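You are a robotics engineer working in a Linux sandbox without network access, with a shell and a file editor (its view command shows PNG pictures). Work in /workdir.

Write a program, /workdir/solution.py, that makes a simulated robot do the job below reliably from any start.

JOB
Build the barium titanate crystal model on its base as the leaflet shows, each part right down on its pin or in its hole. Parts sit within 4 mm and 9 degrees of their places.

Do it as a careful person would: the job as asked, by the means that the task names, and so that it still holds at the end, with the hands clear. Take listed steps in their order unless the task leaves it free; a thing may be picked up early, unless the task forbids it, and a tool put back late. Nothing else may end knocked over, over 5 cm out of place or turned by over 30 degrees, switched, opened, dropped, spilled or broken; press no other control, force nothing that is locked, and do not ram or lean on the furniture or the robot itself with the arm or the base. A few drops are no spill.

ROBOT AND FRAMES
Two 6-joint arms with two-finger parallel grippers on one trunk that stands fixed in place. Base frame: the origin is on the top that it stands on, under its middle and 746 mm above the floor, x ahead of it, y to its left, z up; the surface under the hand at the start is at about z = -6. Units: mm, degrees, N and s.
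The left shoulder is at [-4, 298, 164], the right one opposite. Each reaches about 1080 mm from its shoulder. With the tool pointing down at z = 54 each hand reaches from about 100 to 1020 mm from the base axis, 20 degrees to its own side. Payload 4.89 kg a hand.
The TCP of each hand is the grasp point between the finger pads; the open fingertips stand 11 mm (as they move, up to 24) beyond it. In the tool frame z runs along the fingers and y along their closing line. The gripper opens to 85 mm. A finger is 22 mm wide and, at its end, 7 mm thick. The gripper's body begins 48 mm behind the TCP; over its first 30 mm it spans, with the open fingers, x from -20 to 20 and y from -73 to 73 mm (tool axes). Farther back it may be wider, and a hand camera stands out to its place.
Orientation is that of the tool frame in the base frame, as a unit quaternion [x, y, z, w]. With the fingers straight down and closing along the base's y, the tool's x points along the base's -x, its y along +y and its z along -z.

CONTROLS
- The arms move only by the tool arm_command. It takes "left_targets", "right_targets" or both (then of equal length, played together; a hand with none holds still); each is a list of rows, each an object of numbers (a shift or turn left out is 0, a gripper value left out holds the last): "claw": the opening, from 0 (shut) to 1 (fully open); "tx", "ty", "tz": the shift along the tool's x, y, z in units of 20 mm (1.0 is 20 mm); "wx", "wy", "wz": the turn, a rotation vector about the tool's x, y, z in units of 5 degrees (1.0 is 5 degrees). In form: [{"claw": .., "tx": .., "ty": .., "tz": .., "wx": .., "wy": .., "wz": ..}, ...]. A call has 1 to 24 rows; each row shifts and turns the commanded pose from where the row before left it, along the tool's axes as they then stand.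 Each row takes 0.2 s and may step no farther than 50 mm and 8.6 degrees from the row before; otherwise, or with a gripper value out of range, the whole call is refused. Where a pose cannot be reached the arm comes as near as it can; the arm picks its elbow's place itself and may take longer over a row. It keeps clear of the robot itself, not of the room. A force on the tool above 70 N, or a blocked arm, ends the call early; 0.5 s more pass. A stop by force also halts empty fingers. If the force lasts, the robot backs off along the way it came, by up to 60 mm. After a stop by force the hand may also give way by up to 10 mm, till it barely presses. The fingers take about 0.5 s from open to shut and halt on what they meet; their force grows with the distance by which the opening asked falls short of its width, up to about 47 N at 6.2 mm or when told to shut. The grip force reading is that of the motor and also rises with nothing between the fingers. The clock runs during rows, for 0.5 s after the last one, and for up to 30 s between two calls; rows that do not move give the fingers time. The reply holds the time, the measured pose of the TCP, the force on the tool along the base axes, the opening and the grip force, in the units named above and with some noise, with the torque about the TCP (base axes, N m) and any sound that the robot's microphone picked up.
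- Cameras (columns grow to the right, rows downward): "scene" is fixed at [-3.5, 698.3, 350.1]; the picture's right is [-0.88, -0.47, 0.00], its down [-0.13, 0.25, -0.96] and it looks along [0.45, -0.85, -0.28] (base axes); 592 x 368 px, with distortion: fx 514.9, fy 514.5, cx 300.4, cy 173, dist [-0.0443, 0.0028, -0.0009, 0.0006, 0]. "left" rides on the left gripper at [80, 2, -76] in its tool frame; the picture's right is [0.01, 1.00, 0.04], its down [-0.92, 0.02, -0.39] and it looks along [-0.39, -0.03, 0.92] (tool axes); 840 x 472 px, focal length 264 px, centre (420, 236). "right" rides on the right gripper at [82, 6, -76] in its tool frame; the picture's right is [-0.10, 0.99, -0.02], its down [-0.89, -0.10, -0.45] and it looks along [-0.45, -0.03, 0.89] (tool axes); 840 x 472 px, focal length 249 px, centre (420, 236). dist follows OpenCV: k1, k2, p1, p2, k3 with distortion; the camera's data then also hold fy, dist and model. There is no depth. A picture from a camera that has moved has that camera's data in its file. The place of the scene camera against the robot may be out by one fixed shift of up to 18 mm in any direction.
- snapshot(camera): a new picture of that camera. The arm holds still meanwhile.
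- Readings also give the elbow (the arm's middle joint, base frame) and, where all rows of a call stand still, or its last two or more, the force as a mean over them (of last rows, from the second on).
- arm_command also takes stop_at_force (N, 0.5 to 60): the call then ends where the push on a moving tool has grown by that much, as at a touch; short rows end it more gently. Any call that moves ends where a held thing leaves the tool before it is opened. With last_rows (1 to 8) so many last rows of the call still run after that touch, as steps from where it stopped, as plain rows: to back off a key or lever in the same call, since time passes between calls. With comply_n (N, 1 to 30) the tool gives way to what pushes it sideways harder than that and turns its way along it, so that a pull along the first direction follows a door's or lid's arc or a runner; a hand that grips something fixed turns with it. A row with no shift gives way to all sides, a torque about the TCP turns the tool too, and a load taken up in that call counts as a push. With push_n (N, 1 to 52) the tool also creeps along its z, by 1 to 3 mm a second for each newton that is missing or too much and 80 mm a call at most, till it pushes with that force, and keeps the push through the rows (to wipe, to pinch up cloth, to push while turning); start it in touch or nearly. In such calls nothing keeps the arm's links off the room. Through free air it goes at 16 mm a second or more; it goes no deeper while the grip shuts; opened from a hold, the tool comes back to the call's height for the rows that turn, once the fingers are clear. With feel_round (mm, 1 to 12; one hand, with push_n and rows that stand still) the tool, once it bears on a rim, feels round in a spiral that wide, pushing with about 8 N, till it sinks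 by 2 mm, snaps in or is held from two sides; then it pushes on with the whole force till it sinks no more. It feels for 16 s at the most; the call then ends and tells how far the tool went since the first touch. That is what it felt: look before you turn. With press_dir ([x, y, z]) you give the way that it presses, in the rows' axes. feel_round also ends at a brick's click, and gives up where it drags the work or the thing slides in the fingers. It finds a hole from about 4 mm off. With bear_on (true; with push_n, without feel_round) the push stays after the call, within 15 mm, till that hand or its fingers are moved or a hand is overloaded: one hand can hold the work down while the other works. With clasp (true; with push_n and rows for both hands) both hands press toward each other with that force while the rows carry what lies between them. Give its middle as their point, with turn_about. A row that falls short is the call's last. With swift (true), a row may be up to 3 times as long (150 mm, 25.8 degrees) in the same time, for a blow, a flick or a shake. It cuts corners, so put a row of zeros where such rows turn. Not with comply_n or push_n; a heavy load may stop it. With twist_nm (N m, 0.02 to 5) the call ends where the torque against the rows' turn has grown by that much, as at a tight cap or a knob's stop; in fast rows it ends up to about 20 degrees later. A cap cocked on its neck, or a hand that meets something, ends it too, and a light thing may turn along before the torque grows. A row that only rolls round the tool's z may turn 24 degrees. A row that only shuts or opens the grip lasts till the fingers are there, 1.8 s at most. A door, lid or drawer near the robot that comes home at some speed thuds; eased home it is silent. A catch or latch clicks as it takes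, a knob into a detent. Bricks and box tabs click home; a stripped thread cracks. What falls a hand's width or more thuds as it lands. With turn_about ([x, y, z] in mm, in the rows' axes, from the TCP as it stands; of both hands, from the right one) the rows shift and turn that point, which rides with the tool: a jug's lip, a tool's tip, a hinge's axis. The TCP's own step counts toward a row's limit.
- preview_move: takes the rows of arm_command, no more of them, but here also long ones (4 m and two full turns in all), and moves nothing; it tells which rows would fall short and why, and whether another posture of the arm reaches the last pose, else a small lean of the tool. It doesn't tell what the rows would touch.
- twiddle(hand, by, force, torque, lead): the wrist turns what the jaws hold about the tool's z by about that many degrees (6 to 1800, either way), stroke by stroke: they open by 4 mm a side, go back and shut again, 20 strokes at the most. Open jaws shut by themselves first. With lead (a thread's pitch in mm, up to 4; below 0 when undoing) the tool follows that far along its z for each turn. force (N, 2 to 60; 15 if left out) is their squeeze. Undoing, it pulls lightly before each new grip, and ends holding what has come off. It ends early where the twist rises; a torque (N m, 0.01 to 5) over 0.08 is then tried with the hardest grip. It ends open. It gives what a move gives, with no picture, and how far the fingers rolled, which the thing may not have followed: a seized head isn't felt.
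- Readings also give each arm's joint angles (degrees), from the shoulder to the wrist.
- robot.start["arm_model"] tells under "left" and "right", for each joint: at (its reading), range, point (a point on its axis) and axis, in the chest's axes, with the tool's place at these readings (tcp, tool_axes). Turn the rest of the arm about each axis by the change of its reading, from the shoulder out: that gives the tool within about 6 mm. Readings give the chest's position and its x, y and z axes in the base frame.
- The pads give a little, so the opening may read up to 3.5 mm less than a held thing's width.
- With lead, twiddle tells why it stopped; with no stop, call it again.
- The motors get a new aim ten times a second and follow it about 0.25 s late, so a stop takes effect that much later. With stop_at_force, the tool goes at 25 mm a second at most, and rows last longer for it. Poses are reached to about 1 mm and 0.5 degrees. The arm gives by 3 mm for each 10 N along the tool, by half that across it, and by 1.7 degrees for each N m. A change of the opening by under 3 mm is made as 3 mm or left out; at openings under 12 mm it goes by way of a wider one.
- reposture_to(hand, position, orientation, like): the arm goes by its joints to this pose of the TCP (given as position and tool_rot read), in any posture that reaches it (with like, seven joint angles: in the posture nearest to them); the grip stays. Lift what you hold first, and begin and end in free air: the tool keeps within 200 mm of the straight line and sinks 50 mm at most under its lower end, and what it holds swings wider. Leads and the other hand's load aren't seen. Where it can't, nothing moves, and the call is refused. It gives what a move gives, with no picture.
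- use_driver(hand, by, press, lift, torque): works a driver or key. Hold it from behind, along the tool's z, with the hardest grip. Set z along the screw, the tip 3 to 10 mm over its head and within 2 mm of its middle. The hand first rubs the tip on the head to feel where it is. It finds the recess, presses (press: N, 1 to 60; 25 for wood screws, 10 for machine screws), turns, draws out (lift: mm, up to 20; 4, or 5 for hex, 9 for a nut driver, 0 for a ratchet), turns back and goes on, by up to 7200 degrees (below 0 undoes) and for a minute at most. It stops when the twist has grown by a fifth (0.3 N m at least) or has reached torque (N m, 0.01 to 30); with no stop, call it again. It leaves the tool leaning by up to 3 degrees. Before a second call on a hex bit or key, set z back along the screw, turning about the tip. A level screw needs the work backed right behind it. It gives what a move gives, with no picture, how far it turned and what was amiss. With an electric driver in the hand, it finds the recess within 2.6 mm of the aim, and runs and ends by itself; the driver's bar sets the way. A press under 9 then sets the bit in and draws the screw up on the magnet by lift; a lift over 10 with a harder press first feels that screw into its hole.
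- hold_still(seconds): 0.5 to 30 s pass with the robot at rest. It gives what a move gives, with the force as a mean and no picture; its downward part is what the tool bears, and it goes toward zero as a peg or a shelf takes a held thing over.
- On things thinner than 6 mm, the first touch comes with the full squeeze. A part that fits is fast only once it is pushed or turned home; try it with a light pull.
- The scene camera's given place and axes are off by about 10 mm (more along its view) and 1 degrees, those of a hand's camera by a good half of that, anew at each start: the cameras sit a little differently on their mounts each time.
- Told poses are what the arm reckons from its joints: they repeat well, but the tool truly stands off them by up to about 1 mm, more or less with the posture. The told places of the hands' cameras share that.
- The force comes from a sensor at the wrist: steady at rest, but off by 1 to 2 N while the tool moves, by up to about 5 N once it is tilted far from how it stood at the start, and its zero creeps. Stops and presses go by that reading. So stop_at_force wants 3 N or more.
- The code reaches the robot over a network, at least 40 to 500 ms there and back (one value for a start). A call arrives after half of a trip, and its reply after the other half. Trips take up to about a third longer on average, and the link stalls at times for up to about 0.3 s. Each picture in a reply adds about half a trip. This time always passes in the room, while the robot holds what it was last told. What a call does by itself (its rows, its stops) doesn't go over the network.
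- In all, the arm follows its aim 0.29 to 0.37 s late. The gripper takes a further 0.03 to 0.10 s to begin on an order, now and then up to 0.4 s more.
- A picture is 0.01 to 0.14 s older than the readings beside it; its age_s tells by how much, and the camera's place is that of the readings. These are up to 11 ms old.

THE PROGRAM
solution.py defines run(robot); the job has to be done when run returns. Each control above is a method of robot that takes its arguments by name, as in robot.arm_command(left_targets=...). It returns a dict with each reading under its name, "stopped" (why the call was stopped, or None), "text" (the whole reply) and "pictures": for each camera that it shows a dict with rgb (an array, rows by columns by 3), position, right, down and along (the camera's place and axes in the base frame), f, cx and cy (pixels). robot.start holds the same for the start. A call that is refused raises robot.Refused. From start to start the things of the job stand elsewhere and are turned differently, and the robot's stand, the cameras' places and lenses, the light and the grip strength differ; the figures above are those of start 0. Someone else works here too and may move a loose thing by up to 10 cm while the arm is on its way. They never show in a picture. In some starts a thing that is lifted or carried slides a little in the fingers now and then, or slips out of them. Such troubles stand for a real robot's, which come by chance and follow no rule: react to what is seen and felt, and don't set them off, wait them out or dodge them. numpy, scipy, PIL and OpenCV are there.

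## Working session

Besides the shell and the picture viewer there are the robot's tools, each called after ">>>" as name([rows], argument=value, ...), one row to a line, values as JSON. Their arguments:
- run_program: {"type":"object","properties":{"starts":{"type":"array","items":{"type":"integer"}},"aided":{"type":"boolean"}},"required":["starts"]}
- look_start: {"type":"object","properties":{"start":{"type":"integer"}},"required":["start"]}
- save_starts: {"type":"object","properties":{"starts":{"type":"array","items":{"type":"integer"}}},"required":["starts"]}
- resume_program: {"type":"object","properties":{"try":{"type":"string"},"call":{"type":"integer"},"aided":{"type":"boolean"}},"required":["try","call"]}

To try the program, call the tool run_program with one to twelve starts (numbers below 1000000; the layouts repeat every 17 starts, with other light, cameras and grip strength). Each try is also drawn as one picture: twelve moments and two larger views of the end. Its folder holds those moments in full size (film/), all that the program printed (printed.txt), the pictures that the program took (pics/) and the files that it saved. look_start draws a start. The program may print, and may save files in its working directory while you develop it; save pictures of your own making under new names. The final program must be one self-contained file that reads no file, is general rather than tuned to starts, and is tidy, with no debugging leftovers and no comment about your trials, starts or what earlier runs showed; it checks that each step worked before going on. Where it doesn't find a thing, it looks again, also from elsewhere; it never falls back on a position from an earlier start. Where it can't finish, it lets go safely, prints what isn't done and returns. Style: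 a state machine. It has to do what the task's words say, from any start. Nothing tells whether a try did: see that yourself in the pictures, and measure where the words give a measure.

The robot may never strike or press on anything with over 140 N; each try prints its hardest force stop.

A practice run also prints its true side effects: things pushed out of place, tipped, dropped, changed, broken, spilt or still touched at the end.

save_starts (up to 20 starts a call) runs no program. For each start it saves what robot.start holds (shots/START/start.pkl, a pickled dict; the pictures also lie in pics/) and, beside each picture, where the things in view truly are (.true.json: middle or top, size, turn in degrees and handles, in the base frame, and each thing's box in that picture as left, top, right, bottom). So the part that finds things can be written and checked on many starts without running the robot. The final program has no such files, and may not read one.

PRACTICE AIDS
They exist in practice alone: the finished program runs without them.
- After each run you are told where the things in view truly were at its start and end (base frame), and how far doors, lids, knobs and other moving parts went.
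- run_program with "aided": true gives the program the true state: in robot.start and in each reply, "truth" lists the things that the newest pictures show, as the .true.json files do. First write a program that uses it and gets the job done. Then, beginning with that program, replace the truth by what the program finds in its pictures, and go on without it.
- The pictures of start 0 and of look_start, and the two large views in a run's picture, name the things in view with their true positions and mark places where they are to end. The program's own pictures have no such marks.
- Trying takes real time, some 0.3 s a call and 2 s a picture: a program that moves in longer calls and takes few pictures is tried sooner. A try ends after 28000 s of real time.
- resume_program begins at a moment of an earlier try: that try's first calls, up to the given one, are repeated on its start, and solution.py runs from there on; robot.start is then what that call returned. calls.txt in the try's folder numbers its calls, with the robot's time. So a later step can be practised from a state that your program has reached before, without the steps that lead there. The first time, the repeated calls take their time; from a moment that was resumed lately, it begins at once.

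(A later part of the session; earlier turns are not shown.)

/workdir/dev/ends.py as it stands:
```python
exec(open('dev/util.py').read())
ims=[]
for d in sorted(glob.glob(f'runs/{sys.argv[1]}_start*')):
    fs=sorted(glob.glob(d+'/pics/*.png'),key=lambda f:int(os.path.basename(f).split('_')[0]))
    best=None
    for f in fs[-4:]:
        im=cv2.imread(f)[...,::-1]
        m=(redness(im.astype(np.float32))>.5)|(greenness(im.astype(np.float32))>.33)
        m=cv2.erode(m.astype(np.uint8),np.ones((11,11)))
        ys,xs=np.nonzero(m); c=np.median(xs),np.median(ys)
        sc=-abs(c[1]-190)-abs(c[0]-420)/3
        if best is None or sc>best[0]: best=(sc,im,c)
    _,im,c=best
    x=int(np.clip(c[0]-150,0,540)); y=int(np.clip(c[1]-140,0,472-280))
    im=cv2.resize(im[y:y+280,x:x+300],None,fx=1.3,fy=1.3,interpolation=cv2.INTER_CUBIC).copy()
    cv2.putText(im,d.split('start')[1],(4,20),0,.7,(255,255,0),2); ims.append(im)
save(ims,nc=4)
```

>>> run_program(starts=[510,511,512,513,514,515,516,517,518,519,520,521])

```text
start 510: the program ran to its end; ended at 845 s after 509 calls; force stops 0; side effects: none; picture: runs/031_start510/film.png
truly, at the start (base frame, mm): crystal model base middle [344.0, -85.0, 12.0], turned -90.0 degrees; green ball middle [235.0, 273.0, 20.0], turned -36.0 degrees; green ball middle [289.0, 253.0, 20.0], turned -168.0 degrees; corner rod middle [245.0, -411.0, 59.0], turned -99.0 degrees; green ball middle [217.0, 212.0, 20.0], turned 51.0 degrees; green ball middle [318.0, 184.0, 20.0], turned 60.0 degrees; corner rod middle [299.0, -413.0, 59.0], turned -134.0 degrees; green ball middle [236.0, 137.0, 20.0], turned -59.0 degrees; green ball middle [306.0, 138.0, 20.0], turned -27.0 degrees; corner rod middle [350.0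, -392.0, 59.0], turned 59.0 degrees; green ball middle [237.0, 69.0, 20.0], turned 38.0 degrees; green ball middle [307.0, 69.0, 20.0], turned -97.0 degrees; corner rod middle [426.0, -401.0, 60.0], turned -94.0 degrees; stalked red ball middle [242.0, -466.0, 47.0], turned 173.0 degrees; stalked red ball middle [291.0, -452.0, 47.0], turned -66.0 degrees; stalked red ball middle [337.0, -452.0, 47.0], turned -102.0 degrees
truly, at the end (base frame, mm): crystal model base middle [345.0, -85.0, 12.0], turned -90.0 degrees; green ball middle [285.0, -144.0, 148.0], turned -35.0 degrees; green ball middle [286.0, -143.0, 31.0], turned 178.0 degrees; corner rod middle [285.0, -143.0, 87.0], turned -113.0 degrees; green ball middle [403.0, -26.0, 148.0], turned 67.0 degrees; green ball middle [287.0, -26.0, 148.0], turned 90.0 degrees; corner rod middle [286.0, -26.0, 87.0], turned -134.0 degrees; green ball middle [403.0, -144.0, 31.0], turned -59.0 degrees; green ball middle [403.0, -144.0, 148.0], turned -72.0 degrees; corner rod middle [403.0, -26.0, 87.0], turned 58.0 degrees; green ball middle [403.0, -27.0, 31.0], turned 37.0 degrees; green ball middle [286.0, -26.0, 31.0], turned -97.0 degrees; corner rod middle [403.0, -144.0, 87.0], turned -94.0 degrees; stalked red ball middle [286.0, -84.0, 60.0], turned 128.0 degrees; stalked red ball middle [344.0, -143.0, 60.0], turned -141.0 degrees; stalked red ball middle [345.0, -26.0, 60.0], turned -116.0 degrees
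The model is built.

start 511: the program ran to its end; ended at 778 s after 495 calls; force stops 0; side effects: none; picture: runs/031_start511/film.png
truly, at the start (base frame, mm): crystal model base middle [331.0, -85.0, 15.0], turned -91.0 degrees; green ball middle [237.0, -239.0, 23.0], turned 60.0 degrees; green ball middle [309.0, -267.0, 23.0], turned -46.0 degrees; corner rod middle [270.0, 163.0, 62.0], turned -85.0 degrees; green ball middle [226.0, -304.0, 23.0], turned 47.0 degrees; green ball middle [279.0, -334.0, 23.0], turned 112.0 degrees; corner rod middle [326.0, 167.0, 62.0], turned -85.0 degrees; green ball middle [211.0, -386.0, 23.0], turned -53.0 degrees; green ball middle [260.0, -396.0, 23.0], turned -42.0 degrees; corner rod middle [357.0, 165.0, 60.0], turned -152.0 degrees; green ball middle [201.0, -450.0, 23.0], turned -128.0 degrees; green ball middle [263.0, -462.0, 23.0], turned 133.0 degrees; corner rod middle [424.0, 161.0, 60.0], turned -122.0 degrees; stalked red ball middle [279.0, 123.0, 49.0], turned -122.0 degrees; stalked red ball middle [331.0, 107.0, 51.0], turned -85.0 degrees; stalked red ball middle [370.0, 114.0, 49.0], turned -54.0 degrees
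truly, at the end (base frame, mm): crystal model base middle [331.0, -85.0, 15.0], turned -91.0 degrees; green ball middle [388.0, -29.0, 33.0], turned 61.0 degrees; green ball middle [386.0, -142.0, 33.0], turned 0.0 degrees; corner rod middle [274.0, -139.0, 87.0], turned -70.0 degrees; green ball middle [276.0, -27.0, 33.0], turned 46.0 degrees; green ball middle [386.0, -142.0, 145.0], turned 97.0 degrees; corner rod middle [388.0, -30.0, 87.0], turned -85.0 degrees; green ball middle [276.0, -28.0, 145.0], turned -98.0 degrees; green ball middle [388.0, -29.0, 145.0], turned -41.0 degrees; corner rod middle [276.0, -28.0, 87.0], turned -152.0 degrees; green ball middle [274.0, -139.0, 145.0], turned -158.0 degrees; green ball middle [274.0, -139.0, 33.0], turned 104.0 degrees; corner rod middle [386.0, -142.0, 87.0], turned -122.0 degrees; stalked red ball middle [275.0, -83.0, 61.0], turned -47.0 degrees; stalked red ball middle [330.0, -141.0, 61.0], turned -130.0 degrees; stalked red ball middle [387.0, -86.0, 61.0], turned -39.0 degrees
The model is built.

start 512: the program ran to its end; ended at 882 s after 497 calls; force stops 0; side effects: none; picture: runs/031_start512/film.png
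truly, at the start (base frame, mm): crystal model base middle [353.0, -24.0, 13.0], turned -88.0 degrees; green ball middle [192.0, 312.0, 21.0], turned -163.0 degrees; green ball middle [249.0, 338.0, 21.0], turned -22.0 degrees; corner rod middle [275.0, -347.0, 60.0], turned -87.0 degrees; green ball middle [190.0, 263.0, 21.0], turned 45.0 degrees; green ball middle [246.0, 256.0, 21.0], turned 2.0 degrees; corner rod middle [331.0, -344.0, 60.0], turned -87.0 degrees; green ball middle [215.0, 183.0, 21.0], turned 133.0 degrees; green ball middle [267.0, 206.0, 21.0], turned -93.0 degrees; corner rod middle [388.0, -341.0, 60.0], turned 163.0 degrees; green ball middle [222.0, 113.0, 21.0], turned -154.0 degrees; green ball middle [284.0, 157.0, 21.0], turned 52.0 degrees; corner rod middle [433.0, -353.0, 58.0], turned 31.0 degrees; stalked red ball middle [277.0, -408.0, 49.0], turned -87.0 degrees; stalked red ball middle [334.0, -406.0, 49.0], turned -87.0 degrees; stalked red ball middle [373.0, -422.0, 47.0], turned 81.0 degrees
truly, at the end (base frame, mm): crystal model base middle [353.0, -24.0, 13.0], turned -88.0 degrees; green ball middle [299.0, -84.0, 145.0], turned -104.0 degrees; green ball middle [413.0, -78.0, 145.0], turned -23.0 degrees; corner rod middle [299.0, -83.0, 86.0], turned -102.0 degrees; green ball middle [294.0, 30.0, 145.0], turned 106.0 degrees; green ball middle [299.0, -83.0, 31.0], turned -29.0 degrees; corner rod middle [408.0, 35.0, 86.0], turned -87.0 degrees; green ball middle [408.0, 35.0, 31.0], turned 147.0 degrees; green ball middle [294.0, 30.0, 31.0], turned -48.0 degrees; corner rod middle [413.0, -79.0, 86.0], turned 163.0 degrees; green ball middle [413.0, -79.0, 31.0], turned -124.0 degrees; green ball middle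 [409.0, 35.0, 145.0], turned 22.0 degrees; corner rod middle [294.0, 30.0, 86.0], turned 31.0 degrees; stalked red ball middle [356.0, -81.0, 60.0], turned -117.0 degrees; stalked red ball middle [351.0, 33.0, 60.0], turned -57.0 degrees; stalked red ball middle [410.0, -22.0, 60.0], turned 81.0 degrees
The model is built.

start 513: the program ran to its end; ended at 1022 s after 523 calls; force stops 0; side effects: none; picture: runs/031_start513/film.png
truly, at the start (base frame, mm): crystal model base middle [372.0, 19.0, 11.0], turned -97.0 degrees; green ball middle [282.0, 410.0, 19.0], turned 150.0 degrees; green ball middle [332.0, 392.0, 19.0], turned -32.0 degrees; corner rod middle [256.0, -283.0, 56.0], turned 37.0 degrees; green ball middle [255.0, 355.0, 19.0], turned -84.0 degrees; green ball middle [342.0, 337.0, 19.0], turned -145.0 degrees; corner rod middle [278.0, -301.0, 56.0], turned -83.0 degrees; green ball middle [276.0, 259.0, 19.0], turned -78.0 degrees; green ball middle [324.0, 289.0, 19.0], turned 170.0 degrees; corner rod middle [344.0, -328.0, 56.0], turned 19.0 degrees; green ball middle [261.0, 213.0, 19.0], turned 176.0 degrees; green ball middle [331.0, 186.0, 19.0], turned -127.0 degrees; corner rod middle [409.0, -284.0, 56.0], turned -134.0 degrees; stalked red ball middle [247.0, -363.0, 48.0], turned -91.0 degrees; stalked red ball middle [283.0, -366.0, 46.0], turned -45.0 degrees; stalked red ball middle [360.0, -364.0, 48.0], turned -91.0 degrees
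truly, at the end (base frame, mm): crystal model base middle [372.0, 19.0, 11.0], turned -97.0 degrees; green ball middle [309.0, -29.0, 143.0], turned 149.0 degrees; green ball middle [309.0, -30.0, 30.0], turned -46.0 degrees; corner rod middle [323.0, 82.0, 84.0], turned 68.0 degrees; green ball middle [323.0, 82.0, 143.0], turned -84.0 degrees; green ball middle [322.0, 82.0, 30.0], turned -70.0 degrees; corner rod middle [309.0, -30.0, 84.0], turned -82.0 degrees; green ball middle [435.0, 69.0, 143.0], turned -168.0 degrees; green ball middle [421.0, -43.0, 143.0], turned 170.0 degrees; corner rod middle [421.0, -43.0, 84.0], turned 20.0 degrees; green ball middle [434.0, 69.0, 30.0], turned 146.0 degrees; green ball middle [421.0, -43.0, 30.0], turned -68.0 degrees; corner rod middle [434.0, 69.0, 84.0], turned -134.0 degrees; stalked red ball middle [378.0, 76.0, 58.0], turned 164.0 degrees; stalked red ball middle [428.0, 13.0, 58.0], turned -15.0 degrees; stalked red ball middle [316.0, 26.0, 58.0], turned -31.0 degrees
approach: a green ball is no longer where it was
The model is built.

start 514: the program ran to its end; ended at 830 s after 503 calls; force stops 0; side effects: none; picture: runs/031_start514/film.png
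truly, at the start (base frame, mm): crystal model base middle [367.0, -128.0, 17.0], turned -97.0 degrees; green ball middle [272.0, 249.0, 25.0], turned 47.0 degrees; green ball middle [337.0, 245.0, 25.0], turned 45.0 degrees; corner rod middle [223.0, -440.0, 63.0], turned -154.0 degrees; green ball middle [277.0, 203.0, 25.0], turned 55.0 degrees; green ball middle [347.0, 198.0, 25.0], turned 86.0 degrees; corner rod middle [272.0, -459.0, 63.0], turned -70.0 degrees; green ball middle [273.0, 135.0, 25.0], turned 54.0 degrees; green ball middle [342.0, 130.0, 25.0], turned -84.0 degrees; corner rod middle [299.0, -474.0, 63.0], turned 99.0 degrees; green ball middle [268.0, 67.0, 25.0], turned -90.0 degrees; green ball middle [338.0, 63.0, 25.0], turned -86.0 degrees; corner rod middle [368.0, -465.0, 65.0], turned -95.0 degrees; stalked red ball middle [170.0, -513.0, 52.0], turned -173.0 degrees; stalked red ball middle [247.0, -518.0, 54.0], turned -95.0 degrees; stalked red ball middle [305.0, -523.0, 54.0], turned -95.0 degrees
truly, at the end (base frame, mm): crystal model base middle [366.0, -128.0, 17.0], turned -97.0 degrees; green ball middle [303.0, -179.0, 152.0], turned 1.0 degrees; green ball middle [316.0, -64.0, 152.0], turned 15.0 degrees; corner rod middle [302.0, -179.0, 91.0], turned 176.0 degrees; green ball middle [431.0, -77.0, 152.0], turned 100.0 degrees; green ball middle [418.0, -193.0, 152.0], turned 131.0 degrees; corner rod middle [316.0, -64.0, 91.0], turned -71.0 degrees; green ball middle [431.0, -77.0, 36.0], turned 54.0 degrees; green ball middle [316.0, -64.0, 36.0], turned -84.0 degrees; corner rod middle [418.0, -193.0, 91.0], turned 113.0 degrees; green ball middle [302.0, -179.0, 36.0], turned -90.0 degrees; green ball middle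 [417.0, -192.0, 36.0], turned -86.0 degrees; corner rod middle [431.0, -77.0, 91.0], turned -96.0 degrees; stalked red ball middle [309.0, -121.0, 65.0], turned 172.0 degrees; stalked red ball middle [424.0, -135.0, 65.0], turned -95.0 degrees; stalked red ball middle [360.0, -186.0, 65.0], turned -50.0 degrees
The model is built.

start 515: the program ran to its end; ended at 950 s after 504 calls; force stops 0; side effects: none; picture: runs/031_start515/film.png
truly, at the start (base frame, mm): crystal model base middle [302.0, -35.0, 17.0], turned -81.0 degrees; green ball middle [431.0, -370.0, 25.0], turned -178.0 degrees; green ball middle [381.0, -387.0, 25.0], turned -130.0 degrees; corner rod middle [397.0, 276.0, 65.0], turned -140.0 degrees; green ball middle [417.0, -321.0, 25.0], turned -128.0 degrees; green ball middle [361.0, -319.0, 25.0], turned 174.0 degrees; corner rod middle [325.0, 284.0, 67.0], turned 100.0 degrees; green ball middle [384.0, -263.0, 25.0], turned -43.0 degrees; green ball middle [335.0, -264.0, 25.0], turned 0.0 degrees; corner rod middle [266.0, 274.0, 67.0], turned 100.0 degrees; green ball middle [396.0, -207.0, 25.0], turned 16.0 degrees; green ball middle [323.0, -195.0, 25.0], turned -161.0 degrees; corner rod middle [207.0, 264.0, 67.0], turned 100.0 degrees; stalked red ball middle [350.0, 368.0, 53.0], turned 180.0 degrees; stalked red ball middle [323.0, 331.0, 53.0], turned -49.0 degrees; stalked red ball middle [255.0, 338.0, 55.0], turned 100.0 degrees
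truly, at the end (base frame, mm): crystal model base middle [302.0, -35.0, 17.0], turned -81.0 degrees; green ball middle [253.0, -102.0, 157.0], turned 122.0 degrees; green ball middle [371.0, -85.0, 36.0], turned -130.0 degrees; corner rod middle [353.0, 34.0, 94.0], turned -140.0 degrees; green ball middle [370.0, -85.0, 157.0], turned -99.0 degrees; green ball middle [252.0, -103.0, 36.0], turned 144.0 degrees; corner rod middle [370.0, -85.0, 94.0], turned 101.0 degrees; green ball middle [353.0, 34.0, 157.0], turned -72.0 degrees; green ball middle [234.0, 16.0, 36.0], turned 15.0 degrees; corner rod middle [234.0, 16.0, 94.0], turned 100.0 degrees; green ball middle [234.0, 16.0, 157.0], turned -43.0 degrees; green ball middle [353.0, 34.0, 36.0], turned -161.0 degrees; corner rod middle [252.0, -103.0, 94.0], turned 53.0 degrees; stalked red ball middle [362.0, -26.0, 66.0], turned 165.0 degrees; stalked red ball middle [311.0, -94.0, 66.0], turned -3.0 degrees; stalked red ball middle [293.0, 25.0, 66.0], turned 145.0 degrees
The model is built.

start 516: the program ran to its end; ended at 861 s after 501 calls; force stops 0; side effects: none; picture: runs/031_start516/film.png
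truly, at the start (base frame, mm): crystal model base middle [380.0, -115.0, 10.0], turned -73.0 degrees; green ball middle [423.0, -496.0, 18.0], turned 59.0 degrees; corner rod middle [441.0, 224.0, 56.0], turned 91.0 degrees; green ball middle [421.0, -403.0, 18.0], turned 13.0 degrees; green ball middle [380.0, -421.0, 18.0], turned -31.0 degrees; corner rod middle [376.0, 236.0, 55.0], turned -21.0 degrees; green ball middle [413.0, -346.0, 18.0], turned -157.0 degrees; green ball middle [368.0, -360.0, 18.0], turned -169.0 degrees; corner rod middle [318.0, 237.0, 55.0], turned 72.0 degrees; green ball middle [443.0, -283.0, 18.0], turned -28.0 degrees; green ball middle [395.0, -285.0, 18.0], turned 158.0 degrees; corner rod middle [258.0, 240.0, 55.0], turned 3.0 degrees; stalked red ball middle [412.0, 287.0, 44.0], turned -106.0 degrees; stalked red ball middle [371.0, 291.0, 44.0], turned -74.0 degrees; stalked red ball middle [315.0, 276.0, 44.0], turned 98.0 degrees; stalked red ball middle [259.0, 294.0, 44.0], turned 129.0 degrees
truly, at the end (base frame, mm): crystal model base middle [380.0, -114.0, 10.0], turned -72.0 degrees; green ball middle [417.0, -44.0, 28.0], turned 59.0 degrees; green ball middle [311.0, -78.0, 140.0], turned 148.0 degrees; corner rod middle [417.0, -44.0, 82.0], turned 91.0 degrees; green ball middle [344.0, -185.0, 140.0], turned 73.0 degrees; green ball middle [344.0, -185.0, 28.0], turned -37.0 degrees; corner rod middle [311.0, -78.0, 82.0], turned -20.0 degrees; green ball middle [451.0, -151.0, 140.0], turned -126.0 degrees; green ball middle [417.0, -44.0, 140.0], turned -171.0 degrees; corner rod middle [451.0, -151.0, 82.0], turned 74.0 degrees; green ball middle [310.0, -78.0, 28.0], turned -87.0 degrees; green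 ball middle [451.0, -151.0, 28.0], turned 157.0 degrees; corner rod middle [344.0, -185.0, 82.0], turned 4.0 degrees; stalked red ball middle [434.0, -98.0, 56.0], turned -106.0 degrees; stalked red ball middle [363.0, -61.0, 56.0], turned -44.0 degrees; stalked red ball middle [327.0, -132.0, 56.0], turned 158.0 degrees
The model is built.

start 517: the program ran to its end; ended at 1093 s after 526 calls; force stops 0; side effects: none; picture: runs/031_start517/film.png
truly, at the start (base frame, mm): crystal model base middle [345.0, 10.0, 10.0], turned -87.0 degrees; green ball middle [400.0, -366.0, 18.0], turned 104.0 degrees; green ball middle [353.0, -343.0, 18.0], turned -136.0 degrees; corner rod middle [408.0, 347.0, 57.0], turned -58.0 degrees; green ball middle [432.0, -266.0, 18.0], turned 173.0 degrees; green ball middle [341.0, -292.0, 18.0], turned 95.0 degrees; corner rod middle [378.0, 337.0, 57.0], turned 64.0 degrees; green ball middle [384.0, -231.0, 18.0], turned 26.0 degrees; green ball middle [335.0, -224.0, 18.0], turned -172.0 degrees; corner rod middle [295.0, 350.0, 57.0], turned -126.0 degrees; green ball middle [380.0, -138.0, 18.0], turned -104.0 degrees; green ball middle [322.0, -174.0, 18.0], turned -80.0 degrees; stalked red ball middle [430.0, 418.0, 47.0], turned 89.0 degrees; stalked red ball middle [371.0, 419.0, 47.0], turned 89.0 degrees; stalked red ball middle [294.0, 405.0, 45.0], turned 178.0 degrees; drilled red ball middle [267.0, -329.0, 15.0], turned -102.0 degrees
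truly, at the end (base frame, mm): crystal model base middle [345.0, 10.0, 10.0], turned -87.0 degrees; green ball middle [290.0, -52.0, 146.0], turned 44.0 degrees; green ball middle [284.0, 65.0, 146.0], turned -75.0 degrees; corner rod middle [401.0, 72.0, 85.0], turned -58.0 degrees; green ball middle [407.0, -45.0, 29.0], turned 174.0 degrees; green ball middle [408.0, -45.0, 146.0], turned 125.0 degrees; corner rod middle [408.0, -45.0, 85.0], turned 65.0 degrees; green ball middle [290.0, -52.0, 29.0], turned -19.0 degrees; green ball middle [284.0, 65.0, 29.0], turned -143.0 degrees; corner rod middle [284.0, 65.0, 85.0], turned -128.0 degrees; green ball middle [401.0, 72.0, 29.0], turned -105.0 degrees; green ball middle [401.0, 72.0, 146.0], turned -79.0 degrees; corner rod middle [290.0, -52.0, 85.0], turned 27.0 degrees; stalked red ball middle [342.0, 68.0, 58.0], turned 89.0 degrees; stalked red ball middle [403.0, 13.0, 58.0], turned 89.0 degrees; stalked red ball middle [348.0, -49.0, 58.0], turned -152.0 degrees
approach: a green ball is no longer where it was
The model is built.

start 518: the program ran to its end; ended at 966 s after 521 calls; force stops 0; side effects: none; picture: runs/031_start518/film.png
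truly, at the start (base frame, mm): crystal model base middle [340.0, -148.0, 12.0], turned -94.0 degrees; green ball middle [231.0, 215.0, 20.0], turned -110.0 degrees; green ball middle [304.0, 207.0, 20.0], turned 133.0 degrees; corner rod middle [197.0, -430.0, 60.0], turned -99.0 degrees; green ball middle [250.0, 174.0, 20.0], turned -68.0 degrees; green ball middle [322.0, 159.0, 20.0], turned 77.0 degrees; corner rod middle [254.0, -439.0, 60.0], turned -99.0 degrees; green ball middle [257.0, 88.0, 20.0], turned 60.0 degrees; green ball middle [315.0, 112.0, 20.0], turned 107.0 degrees; corner rod middle [333.0, -442.0, 58.0], turned -166.0 degrees; green ball middle [262.0, 21.0, 20.0], turned 176.0 degrees; green ball middle [337.0, 44.0, 20.0], turned 115.0 degrees; corner rod middle [367.0, -457.0, 60.0], turned -99.0 degrees; stalked red ball middle [187.0, -492.0, 49.0], turned -99.0 degrees; stalked red ball middle [244.0, -500.0, 49.0], turned -99.0 degrees; stalked red ball middle [284.0, -511.0, 47.0], turned -69.0 degrees
truly, at the end (base frame, mm): crystal model base middle [340.0, -148.0, 12.0], turned -94.0 degrees; green ball middle [278.0, -201.0, 146.0], turned -110.0 degrees; green ball middle [394.0, -209.0, 146.0], turned 104.0 degrees; corner rod middle [279.0, -201.0, 86.0], turned -114.0 degrees; green ball middle [287.0, -86.0, 146.0], turned -8.0 degrees; green ball middle [279.0, -201.0, 31.0], turned 137.0 degrees; corner rod middle [287.0, -86.0, 86.0], turned -100.0 degrees; green ball middle [393.0, -210.0, 31.0], turned 61.0 degrees; green ball middle [402.0, -95.0, 146.0], turned 137.0 degrees; corner rod middle [393.0, -210.0, 86.0], turned -166.0 degrees; green ball middle [402.0, -95.0, 31.0], turned 176.0 degrees; green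 ball middle [287.0, -86.0, 31.0], turned 70.0 degrees; corner rod middle [402.0, -95.0, 86.0], turned -100.0 degrees; stalked red ball middle [282.0, -144.0, 59.0], turned 111.0 degrees; stalked red ball middle [336.0, -206.0, 59.0], turned -128.0 degrees; stalked red ball middle [397.0, -152.0, 59.0], turned -69.0 degrees
approach: a drilled red ball is no longer where it was
The model is built.

start 519: the program ran to its end; ended at 956 s after 505 calls; force stops 0; side effects: none; picture: runs/031_start519/film.png
truly, at the start (base frame, mm): crystal model base middle [345.0, -159.0, 14.0], turned -106.0 degrees; green ball middle [259.0, 235.0, 21.0], turned 24.0 degrees; green ball middle [325.0, 236.0, 21.0], turned -167.0 degrees; corner rod middle [247.0, -493.0, 58.0], turned 115.0 degrees; green ball middle [255.0, 170.0, 21.0], turned 19.0 degrees; green ball middle [323.0, 159.0, 21.0], turned 126.0 degrees; corner rod middle [268.0, -470.0, 58.0], turned -13.0 degrees; green ball middle [276.0, 95.0, 21.0], turned -7.0 degrees; green ball middle [338.0, 113.0, 21.0], turned -41.0 degrees; corner rod middle [318.0, -500.0, 58.0], turned 29.0 degrees; green ball middle [278.0, 29.0, 21.0], turned 15.0 degrees; green ball middle [341.0, 53.0, 21.0], turned -125.0 degrees; corner rod middle [359.0, -461.0, 58.0], turned -39.0 degrees; stalked red ball middle [234.0, -559.0, 49.0], turned -77.0 degrees; stalked red ball middle [288.0, -547.0, 49.0], turned -77.0 degrees; stalked red ball middle [327.0, -529.0, 48.0], turned 164.0 degrees
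truly, at the end (base frame, mm): crystal model base middle [345.0, -159.0, 14.0], turned -106.0 degrees; green ball middle [415.0, -121.0, 144.0], turned 39.0 degrees; green ball middle [276.0, -197.0, 32.0], turned -152.0 degrees; corner rod middle [277.0, -197.0, 85.0], turned 115.0 degrees; green ball middle [307.0, -89.0, 32.0], turned 19.0 degrees; green ball middle [308.0, -89.0, 144.0], turned 126.0 degrees; corner rod middle [308.0, -89.0, 85.0], turned -43.0 degrees; green ball middle [415.0, -121.0, 32.0], turned -7.0 degrees; green ball middle [384.0, -228.0, 144.0], turned 4.0 degrees; corner rod middle [415.0, -121.0, 85.0], turned 28.0 degrees; green ball middle [384.0, -228.0, 32.0], turned 15.0 degrees; green ball middle [277.0, -197.0, 144.0], turned -66.0 degrees; corner rod middle [384.0, -228.0, 85.0], turned -39.0 degrees; stalked red ball middle [330.0, -213.0, 60.0], turned -92.0 degrees; stalked red ball middle [399.0, -174.0, 60.0], turned -77.0 degrees; stalked red ball middle [291.0, -143.0, 60.0], turned -136.0 degrees
The model is built.

start 520: the program ran to its end; ended at 1123 s after 553 calls; force stops 0; side effects: none; picture: runs/031_start520/film.png
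truly, at the start (base frame, mm): crystal model base middle [381.0, -28.0, 14.0], turned -91.0 degrees; green ball middle [232.0, -214.0, 22.0], turned 16.0 degrees; green ball middle [301.0, -218.0, 22.0], turned -62.0 degrees; corner rod middle [298.0, 201.0, 62.0], turned -97.0 degrees; green ball middle [229.0, -261.0, 22.0], turned 172.0 degrees; green ball middle [286.0, -264.0, 22.0], turned -23.0 degrees; corner rod middle [355.0, 193.0, 62.0], turned -97.0 degrees; green ball middle [246.0, -340.0, 22.0], turned 26.0 degrees; green ball middle [302.0, -327.0, 22.0], turned 31.0 degrees; corner rod middle [412.0, 186.0, 62.0], turned -97.0 degrees; green ball middle [221.0, -415.0, 22.0], turned -161.0 degrees; green ball middle [309.0, -419.0, 22.0], turned -99.0 degrees; corner rod middle [448.0, 182.0, 60.0], turned -33.0 degrees; stalked red ball middle [290.0, 139.0, 51.0], turned -97.0 degrees; stalked red ball middle [347.0, 132.0, 51.0], turned -97.0 degrees; stalked red ball middle [382.0, 140.0, 49.0], turned -26.0 degrees
truly, at the end (base frame, mm): crystal model base middle [382.0, -28.0, 14.0], turned -91.0 degrees; green ball middle [438.0, -86.0, 147.0], turned 74.0 degrees; green ball middle [438.0, -87.0, 33.0], turned -92.0 degrees; corner rod middle [324.0, -84.0, 87.0], turned -98.0 degrees; green ball middle [324.0, -84.0, 147.0], turned 111.0 degrees; green ball middle [326.0, 31.0, 33.0], turned 6.0 degrees; corner rod middle [326.0, 31.0, 87.0], turned -98.0 degrees; green ball middle [440.0, 29.0, 147.0], turned 27.0 degrees; green ball middle [323.0, -84.0, 33.0], turned -14.0 degrees; corner rod middle [438.0, -87.0, 87.0], turned -98.0 degrees; green ball middle [326.0, 31.0, 147.0], turned 35.0 degrees; green ball middle [440.0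, 28.0, 33.0], turned -84.0 degrees; corner rod middle [440.0, 29.0, 87.0], turned -34.0 degrees; stalked red ball middle [381.0, -85.0, 61.0], turned -97.0 degrees; stalked red ball middle [324.0, -27.0, 61.0], turned -127.0 degrees; stalked red ball middle [439.0, -29.0, 61.0], turned -26.0 degrees
insert: the stalked red ball can't be made out in the fingers
insert: the stalked red ball can't be made out in the fingers
The model is built.

start 521: the program ran to its end; ended at 980 s after 519 calls; force stops 0; side effects: none; picture: runs/031_start521/film.png
truly, at the start (base frame, mm): crystal model base middle [339.0, -64.0, 9.0], turned -85.0 degrees; green ball middle [494.0, -454.0, 17.0], turned 127.0 degrees; green ball middle [406.0, -456.0, 17.0], turned 130.0 degrees; corner rod middle [441.0, 286.0, 56.0], turned 27.0 degrees; green ball middle [493.0, -386.0, 17.0], turned -115.0 degrees; green ball middle [399.0, -390.0, 17.0], turned -147.0 degrees; corner rod middle [361.0, 292.0, 56.0], turned 134.0 degrees; green ball middle [477.0, -329.0, 17.0], turned 173.0 degrees; green ball middle [398.0, -319.0, 17.0], turned 174.0 degrees; corner rod middle [282.0, 272.0, 56.0], turned -18.0 degrees; green ball middle [473.0, -254.0, 17.0], turned -51.0 degrees; green ball middle [424.0, -228.0, 17.0], turned -141.0 degrees; corner rod middle [251.0, 234.0, 56.0], turned -86.0 degrees; stalked red ball middle [421.0, 328.0, 45.0], turned -67.0 degrees; stalked red ball middle [369.0, 325.0, 45.0], turned -134.0 degrees; stalked red ball middle [284.0, 352.0, 45.0], turned 71.0 degrees
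truly, at the end (base frame, mm): crystal model base middle [339.0, -63.0, 9.0], turned -85.0 degrees; green ball middle [286.0, -126.0, 145.0], turned 127.0 degrees; green ball middle [402.0, -116.0, 28.0], turned 130.0 degrees; corner rod middle [392.0, 1.0, 84.0], turned 26.0 degrees; green ball middle [286.0, -127.0, 28.0], turned -100.0 degrees; green ball middle [276.0, -10.0, 28.0], turned -162.0 degrees; corner rod middle [402.0, -117.0, 84.0], turned 134.0 degrees; green ball middle [402.0, -116.0, 145.0], turned 158.0 degrees; green ball middle [392.0, 1.0, 145.0], turned 180.0 degrees; corner rod middle [286.0, -127.0, 84.0], turned -17.0 degrees; green ball middle [392.0, 0.0, 28.0], turned -51.0 degrees; green ball middle [276.0, -10.0, 145.0], turned 159.0 degrees; corner rod middle [276.0, -10.0, 84.0], turned -86.0 degrees; stalked red ball middle [334.0, -5.0, 57.0], turned -37.0 degrees; stalked red ball middle [344.0, -122.0, 57.0], turned 167.0 degrees; stalked red ball middle [397.0, -58.0, 57.0], turned 71.0 degrees
approach: a green ball is no longer where it was
The model is built.
```

```bash
cd /workdir && cmp solution.py tmp/final_031.py
```

```text
(no output)
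```

>>> run_program(starts=[522,523,524,525,526])

```text
start 522: the program ran to its end; ended at 866 s after 509 calls; force stops 0; side effects: none; picture: runs/032_start522/film.png
truly, at the start (base frame, mm): crystal model base middle [336.0, -98.0, 10.0], turned -94.0 degrees; green ball middle [249.0, 291.0, 18.0], turned -15.0 degrees; green ball middle [319.0, 284.0, 18.0], turned 178.0 degrees; corner rod middle [293.0, -372.0, 56.0], turned 31.0 degrees; green ball middle [243.0, 212.0, 18.0], turned 170.0 degrees; green ball middle [309.0, 215.0, 18.0], turned -45.0 degrees; corner rod middle [350.0, -397.0, 58.0], turned -93.0 degrees; green ball middle [296.0, 131.0, 18.0], turned 30.0 degrees; green ball middle [358.0, 133.0, 18.0], turned 43.0 degrees; corner rod middle [407.0, -400.0, 58.0], turned -93.0 degrees; green ball middle [290.0, 74.0, 18.0], turned -165.0 degrees; green ball middle [340.0, 85.0, 18.0], turned 86.0 degrees; corner rod middle [465.0, -403.0, 58.0], turned -93.0 degrees; stalked red ball middle [272.0, -464.0, 45.0], turned 87.0 degrees; stalked red ball middle [341.0, -474.0, 45.0], turned 11.0 degrees; stalked red ball middle [404.0, -462.0, 46.0], turned -93.0 degrees
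truly, at the end (base frame, mm): crystal model base middle [336.0, -98.0, 10.0], turned -94.0 degrees; green ball middle [274.0, -151.0, 143.0], turned 44.0 degrees; green ball middle [389.0, -160.0, 28.0], turned 179.0 degrees; corner rod middle [389.0, -160.0, 83.0], turned 31.0 degrees; green ball middle [397.0, -45.0, 28.0], turned 170.0 degrees; green ball middle [283.0, -36.0, 28.0], turned -44.0 degrees; corner rod middle [397.0, -45.0, 83.0], turned -93.0 degrees; green ball middle [397.0, -45.0, 143.0], turned 31.0 degrees; green ball middle [283.0, -36.0, 143.0], turned 72.0 degrees; corner rod middle [283.0, -36.0, 83.0], turned -93.0 degrees; green ball middle [274.0, -151.0, 28.0], turned 165.0 degrees; green ball middle [389.0, -160.0, 143.0], turned 56.0 degrees; corner rod middle [274.0, -151.0, 83.0], turned -93.0 degrees; stalked red ball middle [278.0, -93.0, 57.0], turned 87.0 degrees; stalked red ball middle [393.0, -102.0, 57.0], turned 11.0 degrees; stalked red ball middle [331.0, -155.0, 57.0], turned -63.0 degrees
The model is built.

start 523: the program ran to its end; ended at 861 s after 500 calls; force stops 0; side effects: none; picture: runs/032_start523/film.png
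truly, at the start (base frame, mm): crystal model base middle [396.0, 6.0, 12.0], turned -87.0 degrees; green ball middle [251.0, 399.0, 20.0], turned -2.0 degrees; green ball middle [329.0, 397.0, 20.0], turned -62.0 degrees; corner rod middle [276.0, -305.0, 60.0], turned -85.0 degrees; green ball middle [282.0, 314.0, 20.0], turned 85.0 degrees; green ball middle [329.0, 318.0, 20.0], turned -59.0 degrees; corner rod middle [352.0, -285.0, 58.0], turned -151.0 degrees; green ball middle [249.0, 263.0, 20.0], turned 102.0 degrees; green ball middle [323.0, 234.0, 20.0], turned 79.0 degrees; corner rod middle [392.0, -295.0, 60.0], turned -85.0 degrees; green ball middle [237.0, 197.0, 20.0], turned -97.0 degrees; green ball middle [311.0, 165.0, 20.0], turned 47.0 degrees; corner rod middle [465.0, -274.0, 58.0], turned 79.0 degrees; stalked red ball middle [282.0, -368.0, 49.0], turned -85.0 degrees; stalked red ball middle [328.0, -388.0, 47.0], turned -82.0 degrees; stalked red ball middle [373.0, -369.0, 47.0], turned 9.0 degrees
truly, at the end (base frame, mm): crystal model base middle [397.0, 6.0, 12.0], turned -87.0 degrees; green ball middle [342.0, -55.0, 147.0], turned -2.0 degrees; green ball middle [451.0, 67.0, 147.0], turned -33.0 degrees; corner rod middle [451.0, 67.0, 86.0], turned -84.0 degrees; green ball middle [457.0, -49.0, 31.0], turned 85.0 degrees; green ball middle [342.0, -55.0, 31.0], turned -62.0 degrees; corner rod middle [457.0, -49.0, 86.0], turned -151.0 degrees; green ball middle [336.0, 61.0, 31.0], turned 103.0 degrees; green ball middle [457.0, -49.0, 147.0], turned 124.0 degrees; corner rod middle [342.0, -55.0, 86.0], turned -84.0 degrees; green ball middle [451.0, 67.0, 31.0], turned -97.0 degrees; green ball middle [337.0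, 61.0, 147.0], turned 92.0 degrees; corner rod middle [336.0, 61.0, 86.0], turned 79.0 degrees; stalked red ball middle [455.0, 9.0, 60.0], turned -115.0 degrees; stalked red ball middle [339.0, 3.0, 60.0], turned -157.0 degrees; stalked red ball middle [400.0, -52.0, 60.0], turned -51.0 degrees
The model is built.

start 524: the program ran to its end; ended at 974 s after 488 calls; force stops 0; side effects: none; picture: runs/032_start524/film.png
truly, at the start (base frame, mm): crystal model base middle [387.0, 14.0, 13.0], turned -100.0 degrees; green ball middle [300.0, -152.0, 21.0], turned 66.0 degrees; green ball middle [375.0, -149.0, 21.0], turned 126.0 degrees; corner rod middle [265.0, 242.0, 61.0], turned -1.0 degrees; green ball middle [279.0, -220.0, 21.0], turned 51.0 degrees; green ball middle [331.0, -231.0, 21.0], turned 166.0 degrees; corner rod middle [328.0, 250.0, 61.0], turned -159.0 degrees; green ball middle [259.0, -288.0, 21.0], turned -8.0 degrees; green ball middle [331.0, -287.0, 21.0], turned -31.0 degrees; corner rod middle [387.0, 245.0, 61.0], turned 120.0 degrees; green ball middle [210.0, -351.0, 21.0], turned 173.0 degrees; green ball middle [308.0, -377.0, 21.0], turned 96.0 degrees; corner rod middle [421.0, 244.0, 61.0], turned -86.0 degrees; stalked red ball middle [257.0, 168.0, 50.0], turned -12.0 degrees; stalked red ball middle [315.0, 187.0, 52.0], turned -88.0 degrees; stalked red ball middle [365.0, 202.0, 50.0], turned -117.0 degrees
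truly, at the end (base frame, mm): crystal model base middle [387.0, 14.0, 13.0], turned -100.0 degrees; green ball middle [339.0, 85.0, 154.0], turned 67.0 degrees; green ball middle [458.0, 62.0, 32.0], turned 81.0 degrees; corner rod middle [317.0, -36.0, 91.0], turned -1.0 degrees; green ball middle [436.0, -56.0, 154.0], turned 51.0 degrees; green ball middle [437.0, -57.0, 32.0], turned -148.0 degrees; corner rod middle [436.0, -57.0, 91.0], turned -160.0 degrees; green ball middle [458.0, 62.0, 154.0], turned -7.0 degrees; green ball middle [338.0, 84.0, 32.0], turned 43.0 degrees; corner rod middle [458.0, 62.0, 91.0], turned 120.0 degrees; green ball middle [318.0, -36.0, 154.0], turned -36.0 degrees; green ball middle [317.0, -35.0, 32.0], turned 96.0 degrees; corner rod middle [339.0, 85.0, 91.0], turned -86.0 degrees; stalked red ball middle [447.0, 3.0, 63.0], turned -12.0 degrees; stalked red ball middle [398.0, 73.0, 63.0], turned -103.0 degrees; stalked red ball middle [327.0, 24.0, 63.0], turned -42.0 degrees
The model is built.

start 525: the program ran to its end; ended at 902 s after 520 calls; force stops 0; side effects: none; picture: runs/032_start525/film.png
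truly, at the start (base frame, mm): crystal model base middle [295.0, -84.0, 8.0], turned -95.0 degrees; green ball middle [333.0, -436.0, 16.0], turned 83.0 degrees; green ball middle [245.0, -434.0, 16.0], turned 166.0 degrees; corner rod middle [411.0, 233.0, 55.0], turned 149.0 degrees; green ball middle [314.0, -387.0, 16.0], turned 137.0 degrees; green ball middle [269.0, -377.0, 16.0], turned 80.0 degrees; corner rod middle [356.0, 232.0, 55.0], turned -64.0 degrees; green ball middle [342.0, -337.0, 16.0], turned -112.0 degrees; green ball middle [263.0, -294.0, 16.0], turned -147.0 degrees; corner rod middle [319.0, 235.0, 57.0], turned 88.0 degrees; green ball middle [357.0, -251.0, 16.0], turned -149.0 degrees; green ball middle [287.0, -241.0, 16.0], turned -98.0 degrees; corner rod middle [241.0, 221.0, 55.0], turned 1.0 degrees; stalked red ball middle [451.0, 281.0, 44.0], turned 8.0 degrees; stalked red ball middle [385.0, 283.0, 44.0], turned 73.0 degrees; stalked red ball middle [322.0, 299.0, 46.0], turned 88.0 degrees
truly, at the end (base frame, mm): crystal model base middle [295.0, -84.0, 8.0], turned -94.0 degrees; green ball middle [232.0, -138.0, 27.0], turned 7.0 degrees; green ball middle [241.0, -21.0, 145.0], turned 167.0 degrees; corner rod middle [358.0, -30.0, 83.0], turned 120.0 degrees; green ball middle [358.0, -30.0, 145.0], turned 139.0 degrees; green ball middle [350.0, -147.0, 145.0], turned 65.0 degrees; corner rod middle [240.0, -21.0, 83.0], turned -64.0 degrees; green ball middle [241.0, -21.0, 27.0], turned -156.0 degrees; green ball middle [233.0, -138.0, 145.0], turned -132.0 degrees; corner rod middle [350.0, -147.0, 83.0], turned 88.0 degrees; green ball middle [358.0, -30.0, 27.0], turned -148.0 degrees; green ball middle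 [349.0, -147.0, 27.0], turned -111.0 degrees; corner rod middle [233.0, -138.0, 83.0], turned 1.0 degrees; stalked red ball middle [299.0, -26.0, 57.0], turned 8.0 degrees; stalked red ball middle [291.0, -143.0, 57.0], turned 73.0 degrees; stalked red ball middle [237.0, -80.0, 57.0], turned 118.0 degrees
approach: a corner rod is no longer where it was
The model is built.

start 526: the program ran to its end; ended at 921 s after 498 calls; force stops 0; side effects: none; picture: runs/032_start526/film.png
truly, at the start (base frame, mm): crystal model base middle [323.0, -129.0, 13.0], turned -96.0 degrees; green ball middle [282.0, 254.0, 22.0], turned -89.0 degrees; green ball middle [355.0, 257.0, 22.0], turned -71.0 degrees; corner rod middle [196.0, -461.0, 62.0], turned 48.0 degrees; green ball middle [282.0, 193.0, 22.0], turned 48.0 degrees; green ball middle [338.0, 187.0, 22.0], turned -72.0 degrees; corner rod middle [263.0, -447.0, 64.0], turned -94.0 degrees; green ball middle [250.0, 135.0, 22.0], turned -10.0 degrees; green ball middle [322.0, 118.0, 22.0], turned -61.0 degrees; corner rod middle [308.0, -457.0, 62.0], turned 27.0 degrees; green ball middle [229.0, 41.0, 22.0], turned 61.0 degrees; green ball middle [305.0, 48.0, 22.0], turned 161.0 degrees; corner rod middle [387.0, -434.0, 62.0], turned 90.0 degrees; stalked red ball middle [197.0, -509.0, 52.0], turned -94.0 degrees; stalked red ball middle [258.0, -513.0, 52.0], turned -94.0 degrees; stalked red ball middle [304.0, -492.0, 50.0], turned 168.0 degrees
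truly, at the end (base frame, mm): crystal model base middle [323.0, -129.0, 13.0], turned -96.0 degrees; green ball middle [269.0, -62.0, 155.0], turned -146.0 degrees; green ball middle [269.0, -62.0, 33.0], turned -72.0 degrees; corner rod middle [255.0, -184.0, 92.0], turned 48.0 degrees; green ball middle [378.0, -197.0, 155.0], turned 74.0 degrees; green ball middle [390.0, -74.0, 155.0], turned -72.0 degrees; corner rod middle [269.0, -62.0, 92.0], turned -95.0 degrees; green ball middle [390.0, -74.0, 33.0], turned -9.0 degrees; green ball middle [377.0, -197.0, 33.0], turned -62.0 degrees; corner rod middle [390.0, -74.0, 92.0], turned 27.0 degrees; green ball middle [255.0, -184.0, 155.0], turned 0.0 degrees; green ball middle [256.0, -184.0, 33.0], turned 153.0 degrees; corner rod middle [377.0, -197.0, 92.0], turned 90.0 degrees; stalked red ball middle [262.0, -123.0, 64.0], turned 131.0 degrees; stalked red ball middle [330.0, -68.0, 64.0], turned -124.0 degrees; stalked red ball middle [316.0, -190.0, 64.0], turned -118.0 degrees
The model is built.
```

```bash
cd /workdir && cmp solution.py tmp/final_031.py && cmp solution.py runs/032_start526/solution.py && echo same && python dev/ends.py 031 2>/dev/null && cp tmp/a.png tmp/ends031.png && python dev/ends.py 032 2>/dev/null && cp tmp/a.png tmp/ends032.png; cat runs/03[12]_*/printed.txt | sort | uniq -c
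```

```text
same
     17 The model is built.
      1 approach: a corner rod is no longer where it was
      1 approach: a drilled red ball is no longer where it was
      3 approach: a green ball is no longer where it was
      2 insert: the stalked red ball can't be made out in the fingers
```

View /workdir/tmp/ends031.png

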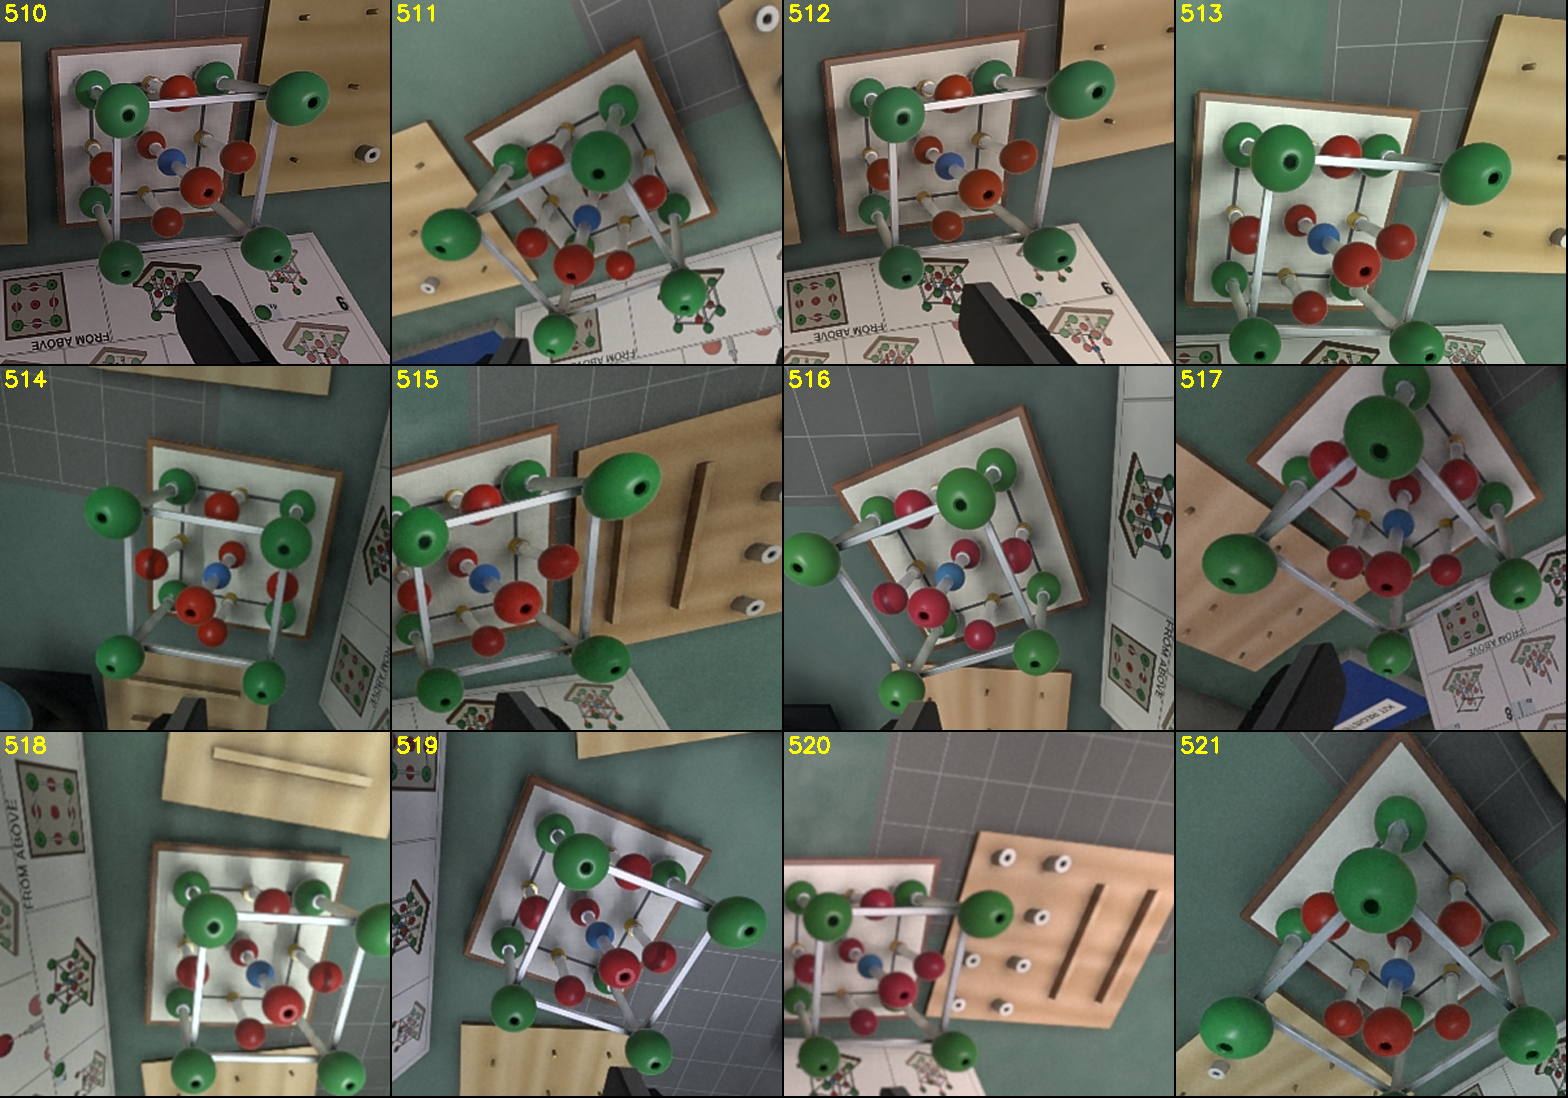

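View /workdir/tmp/ends032.png

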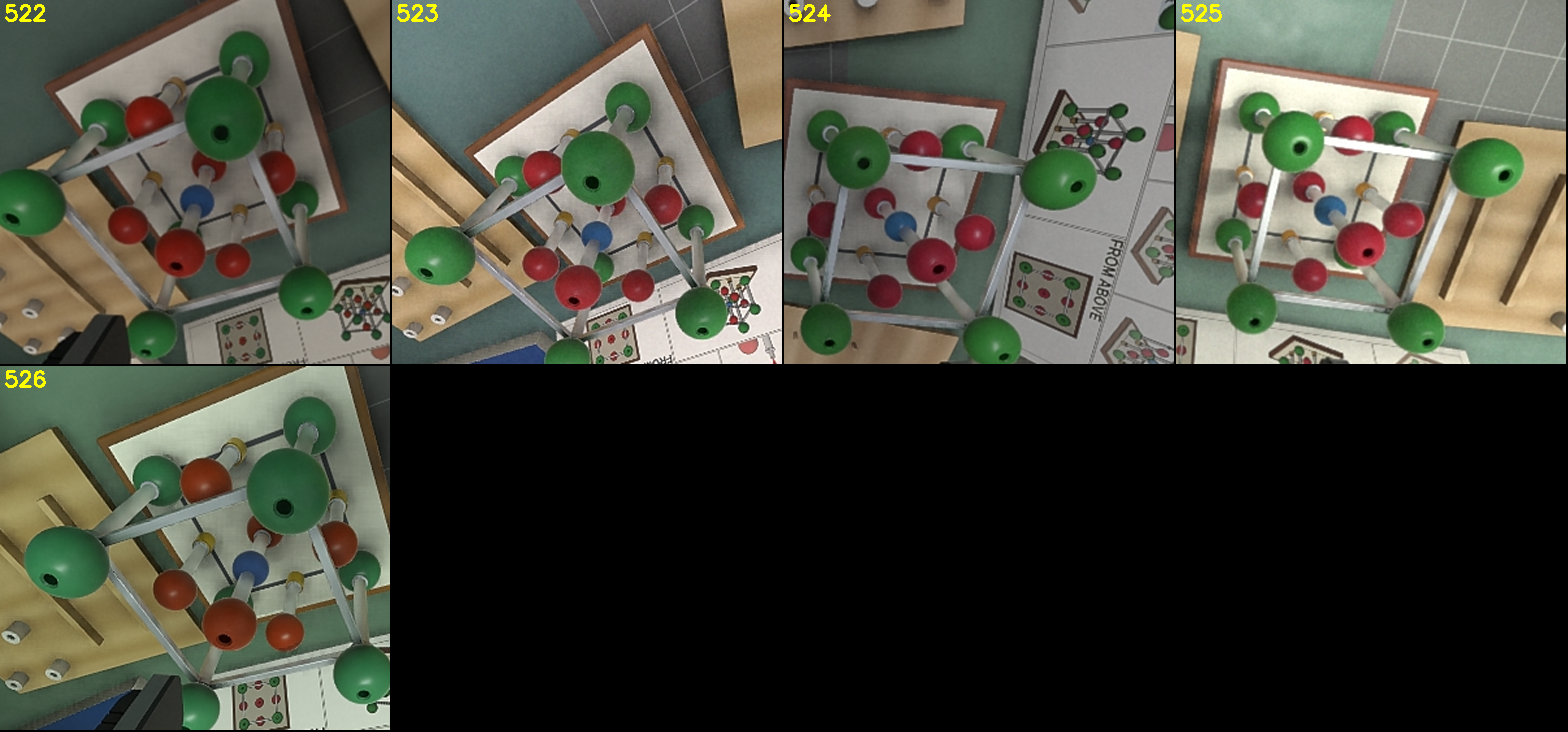

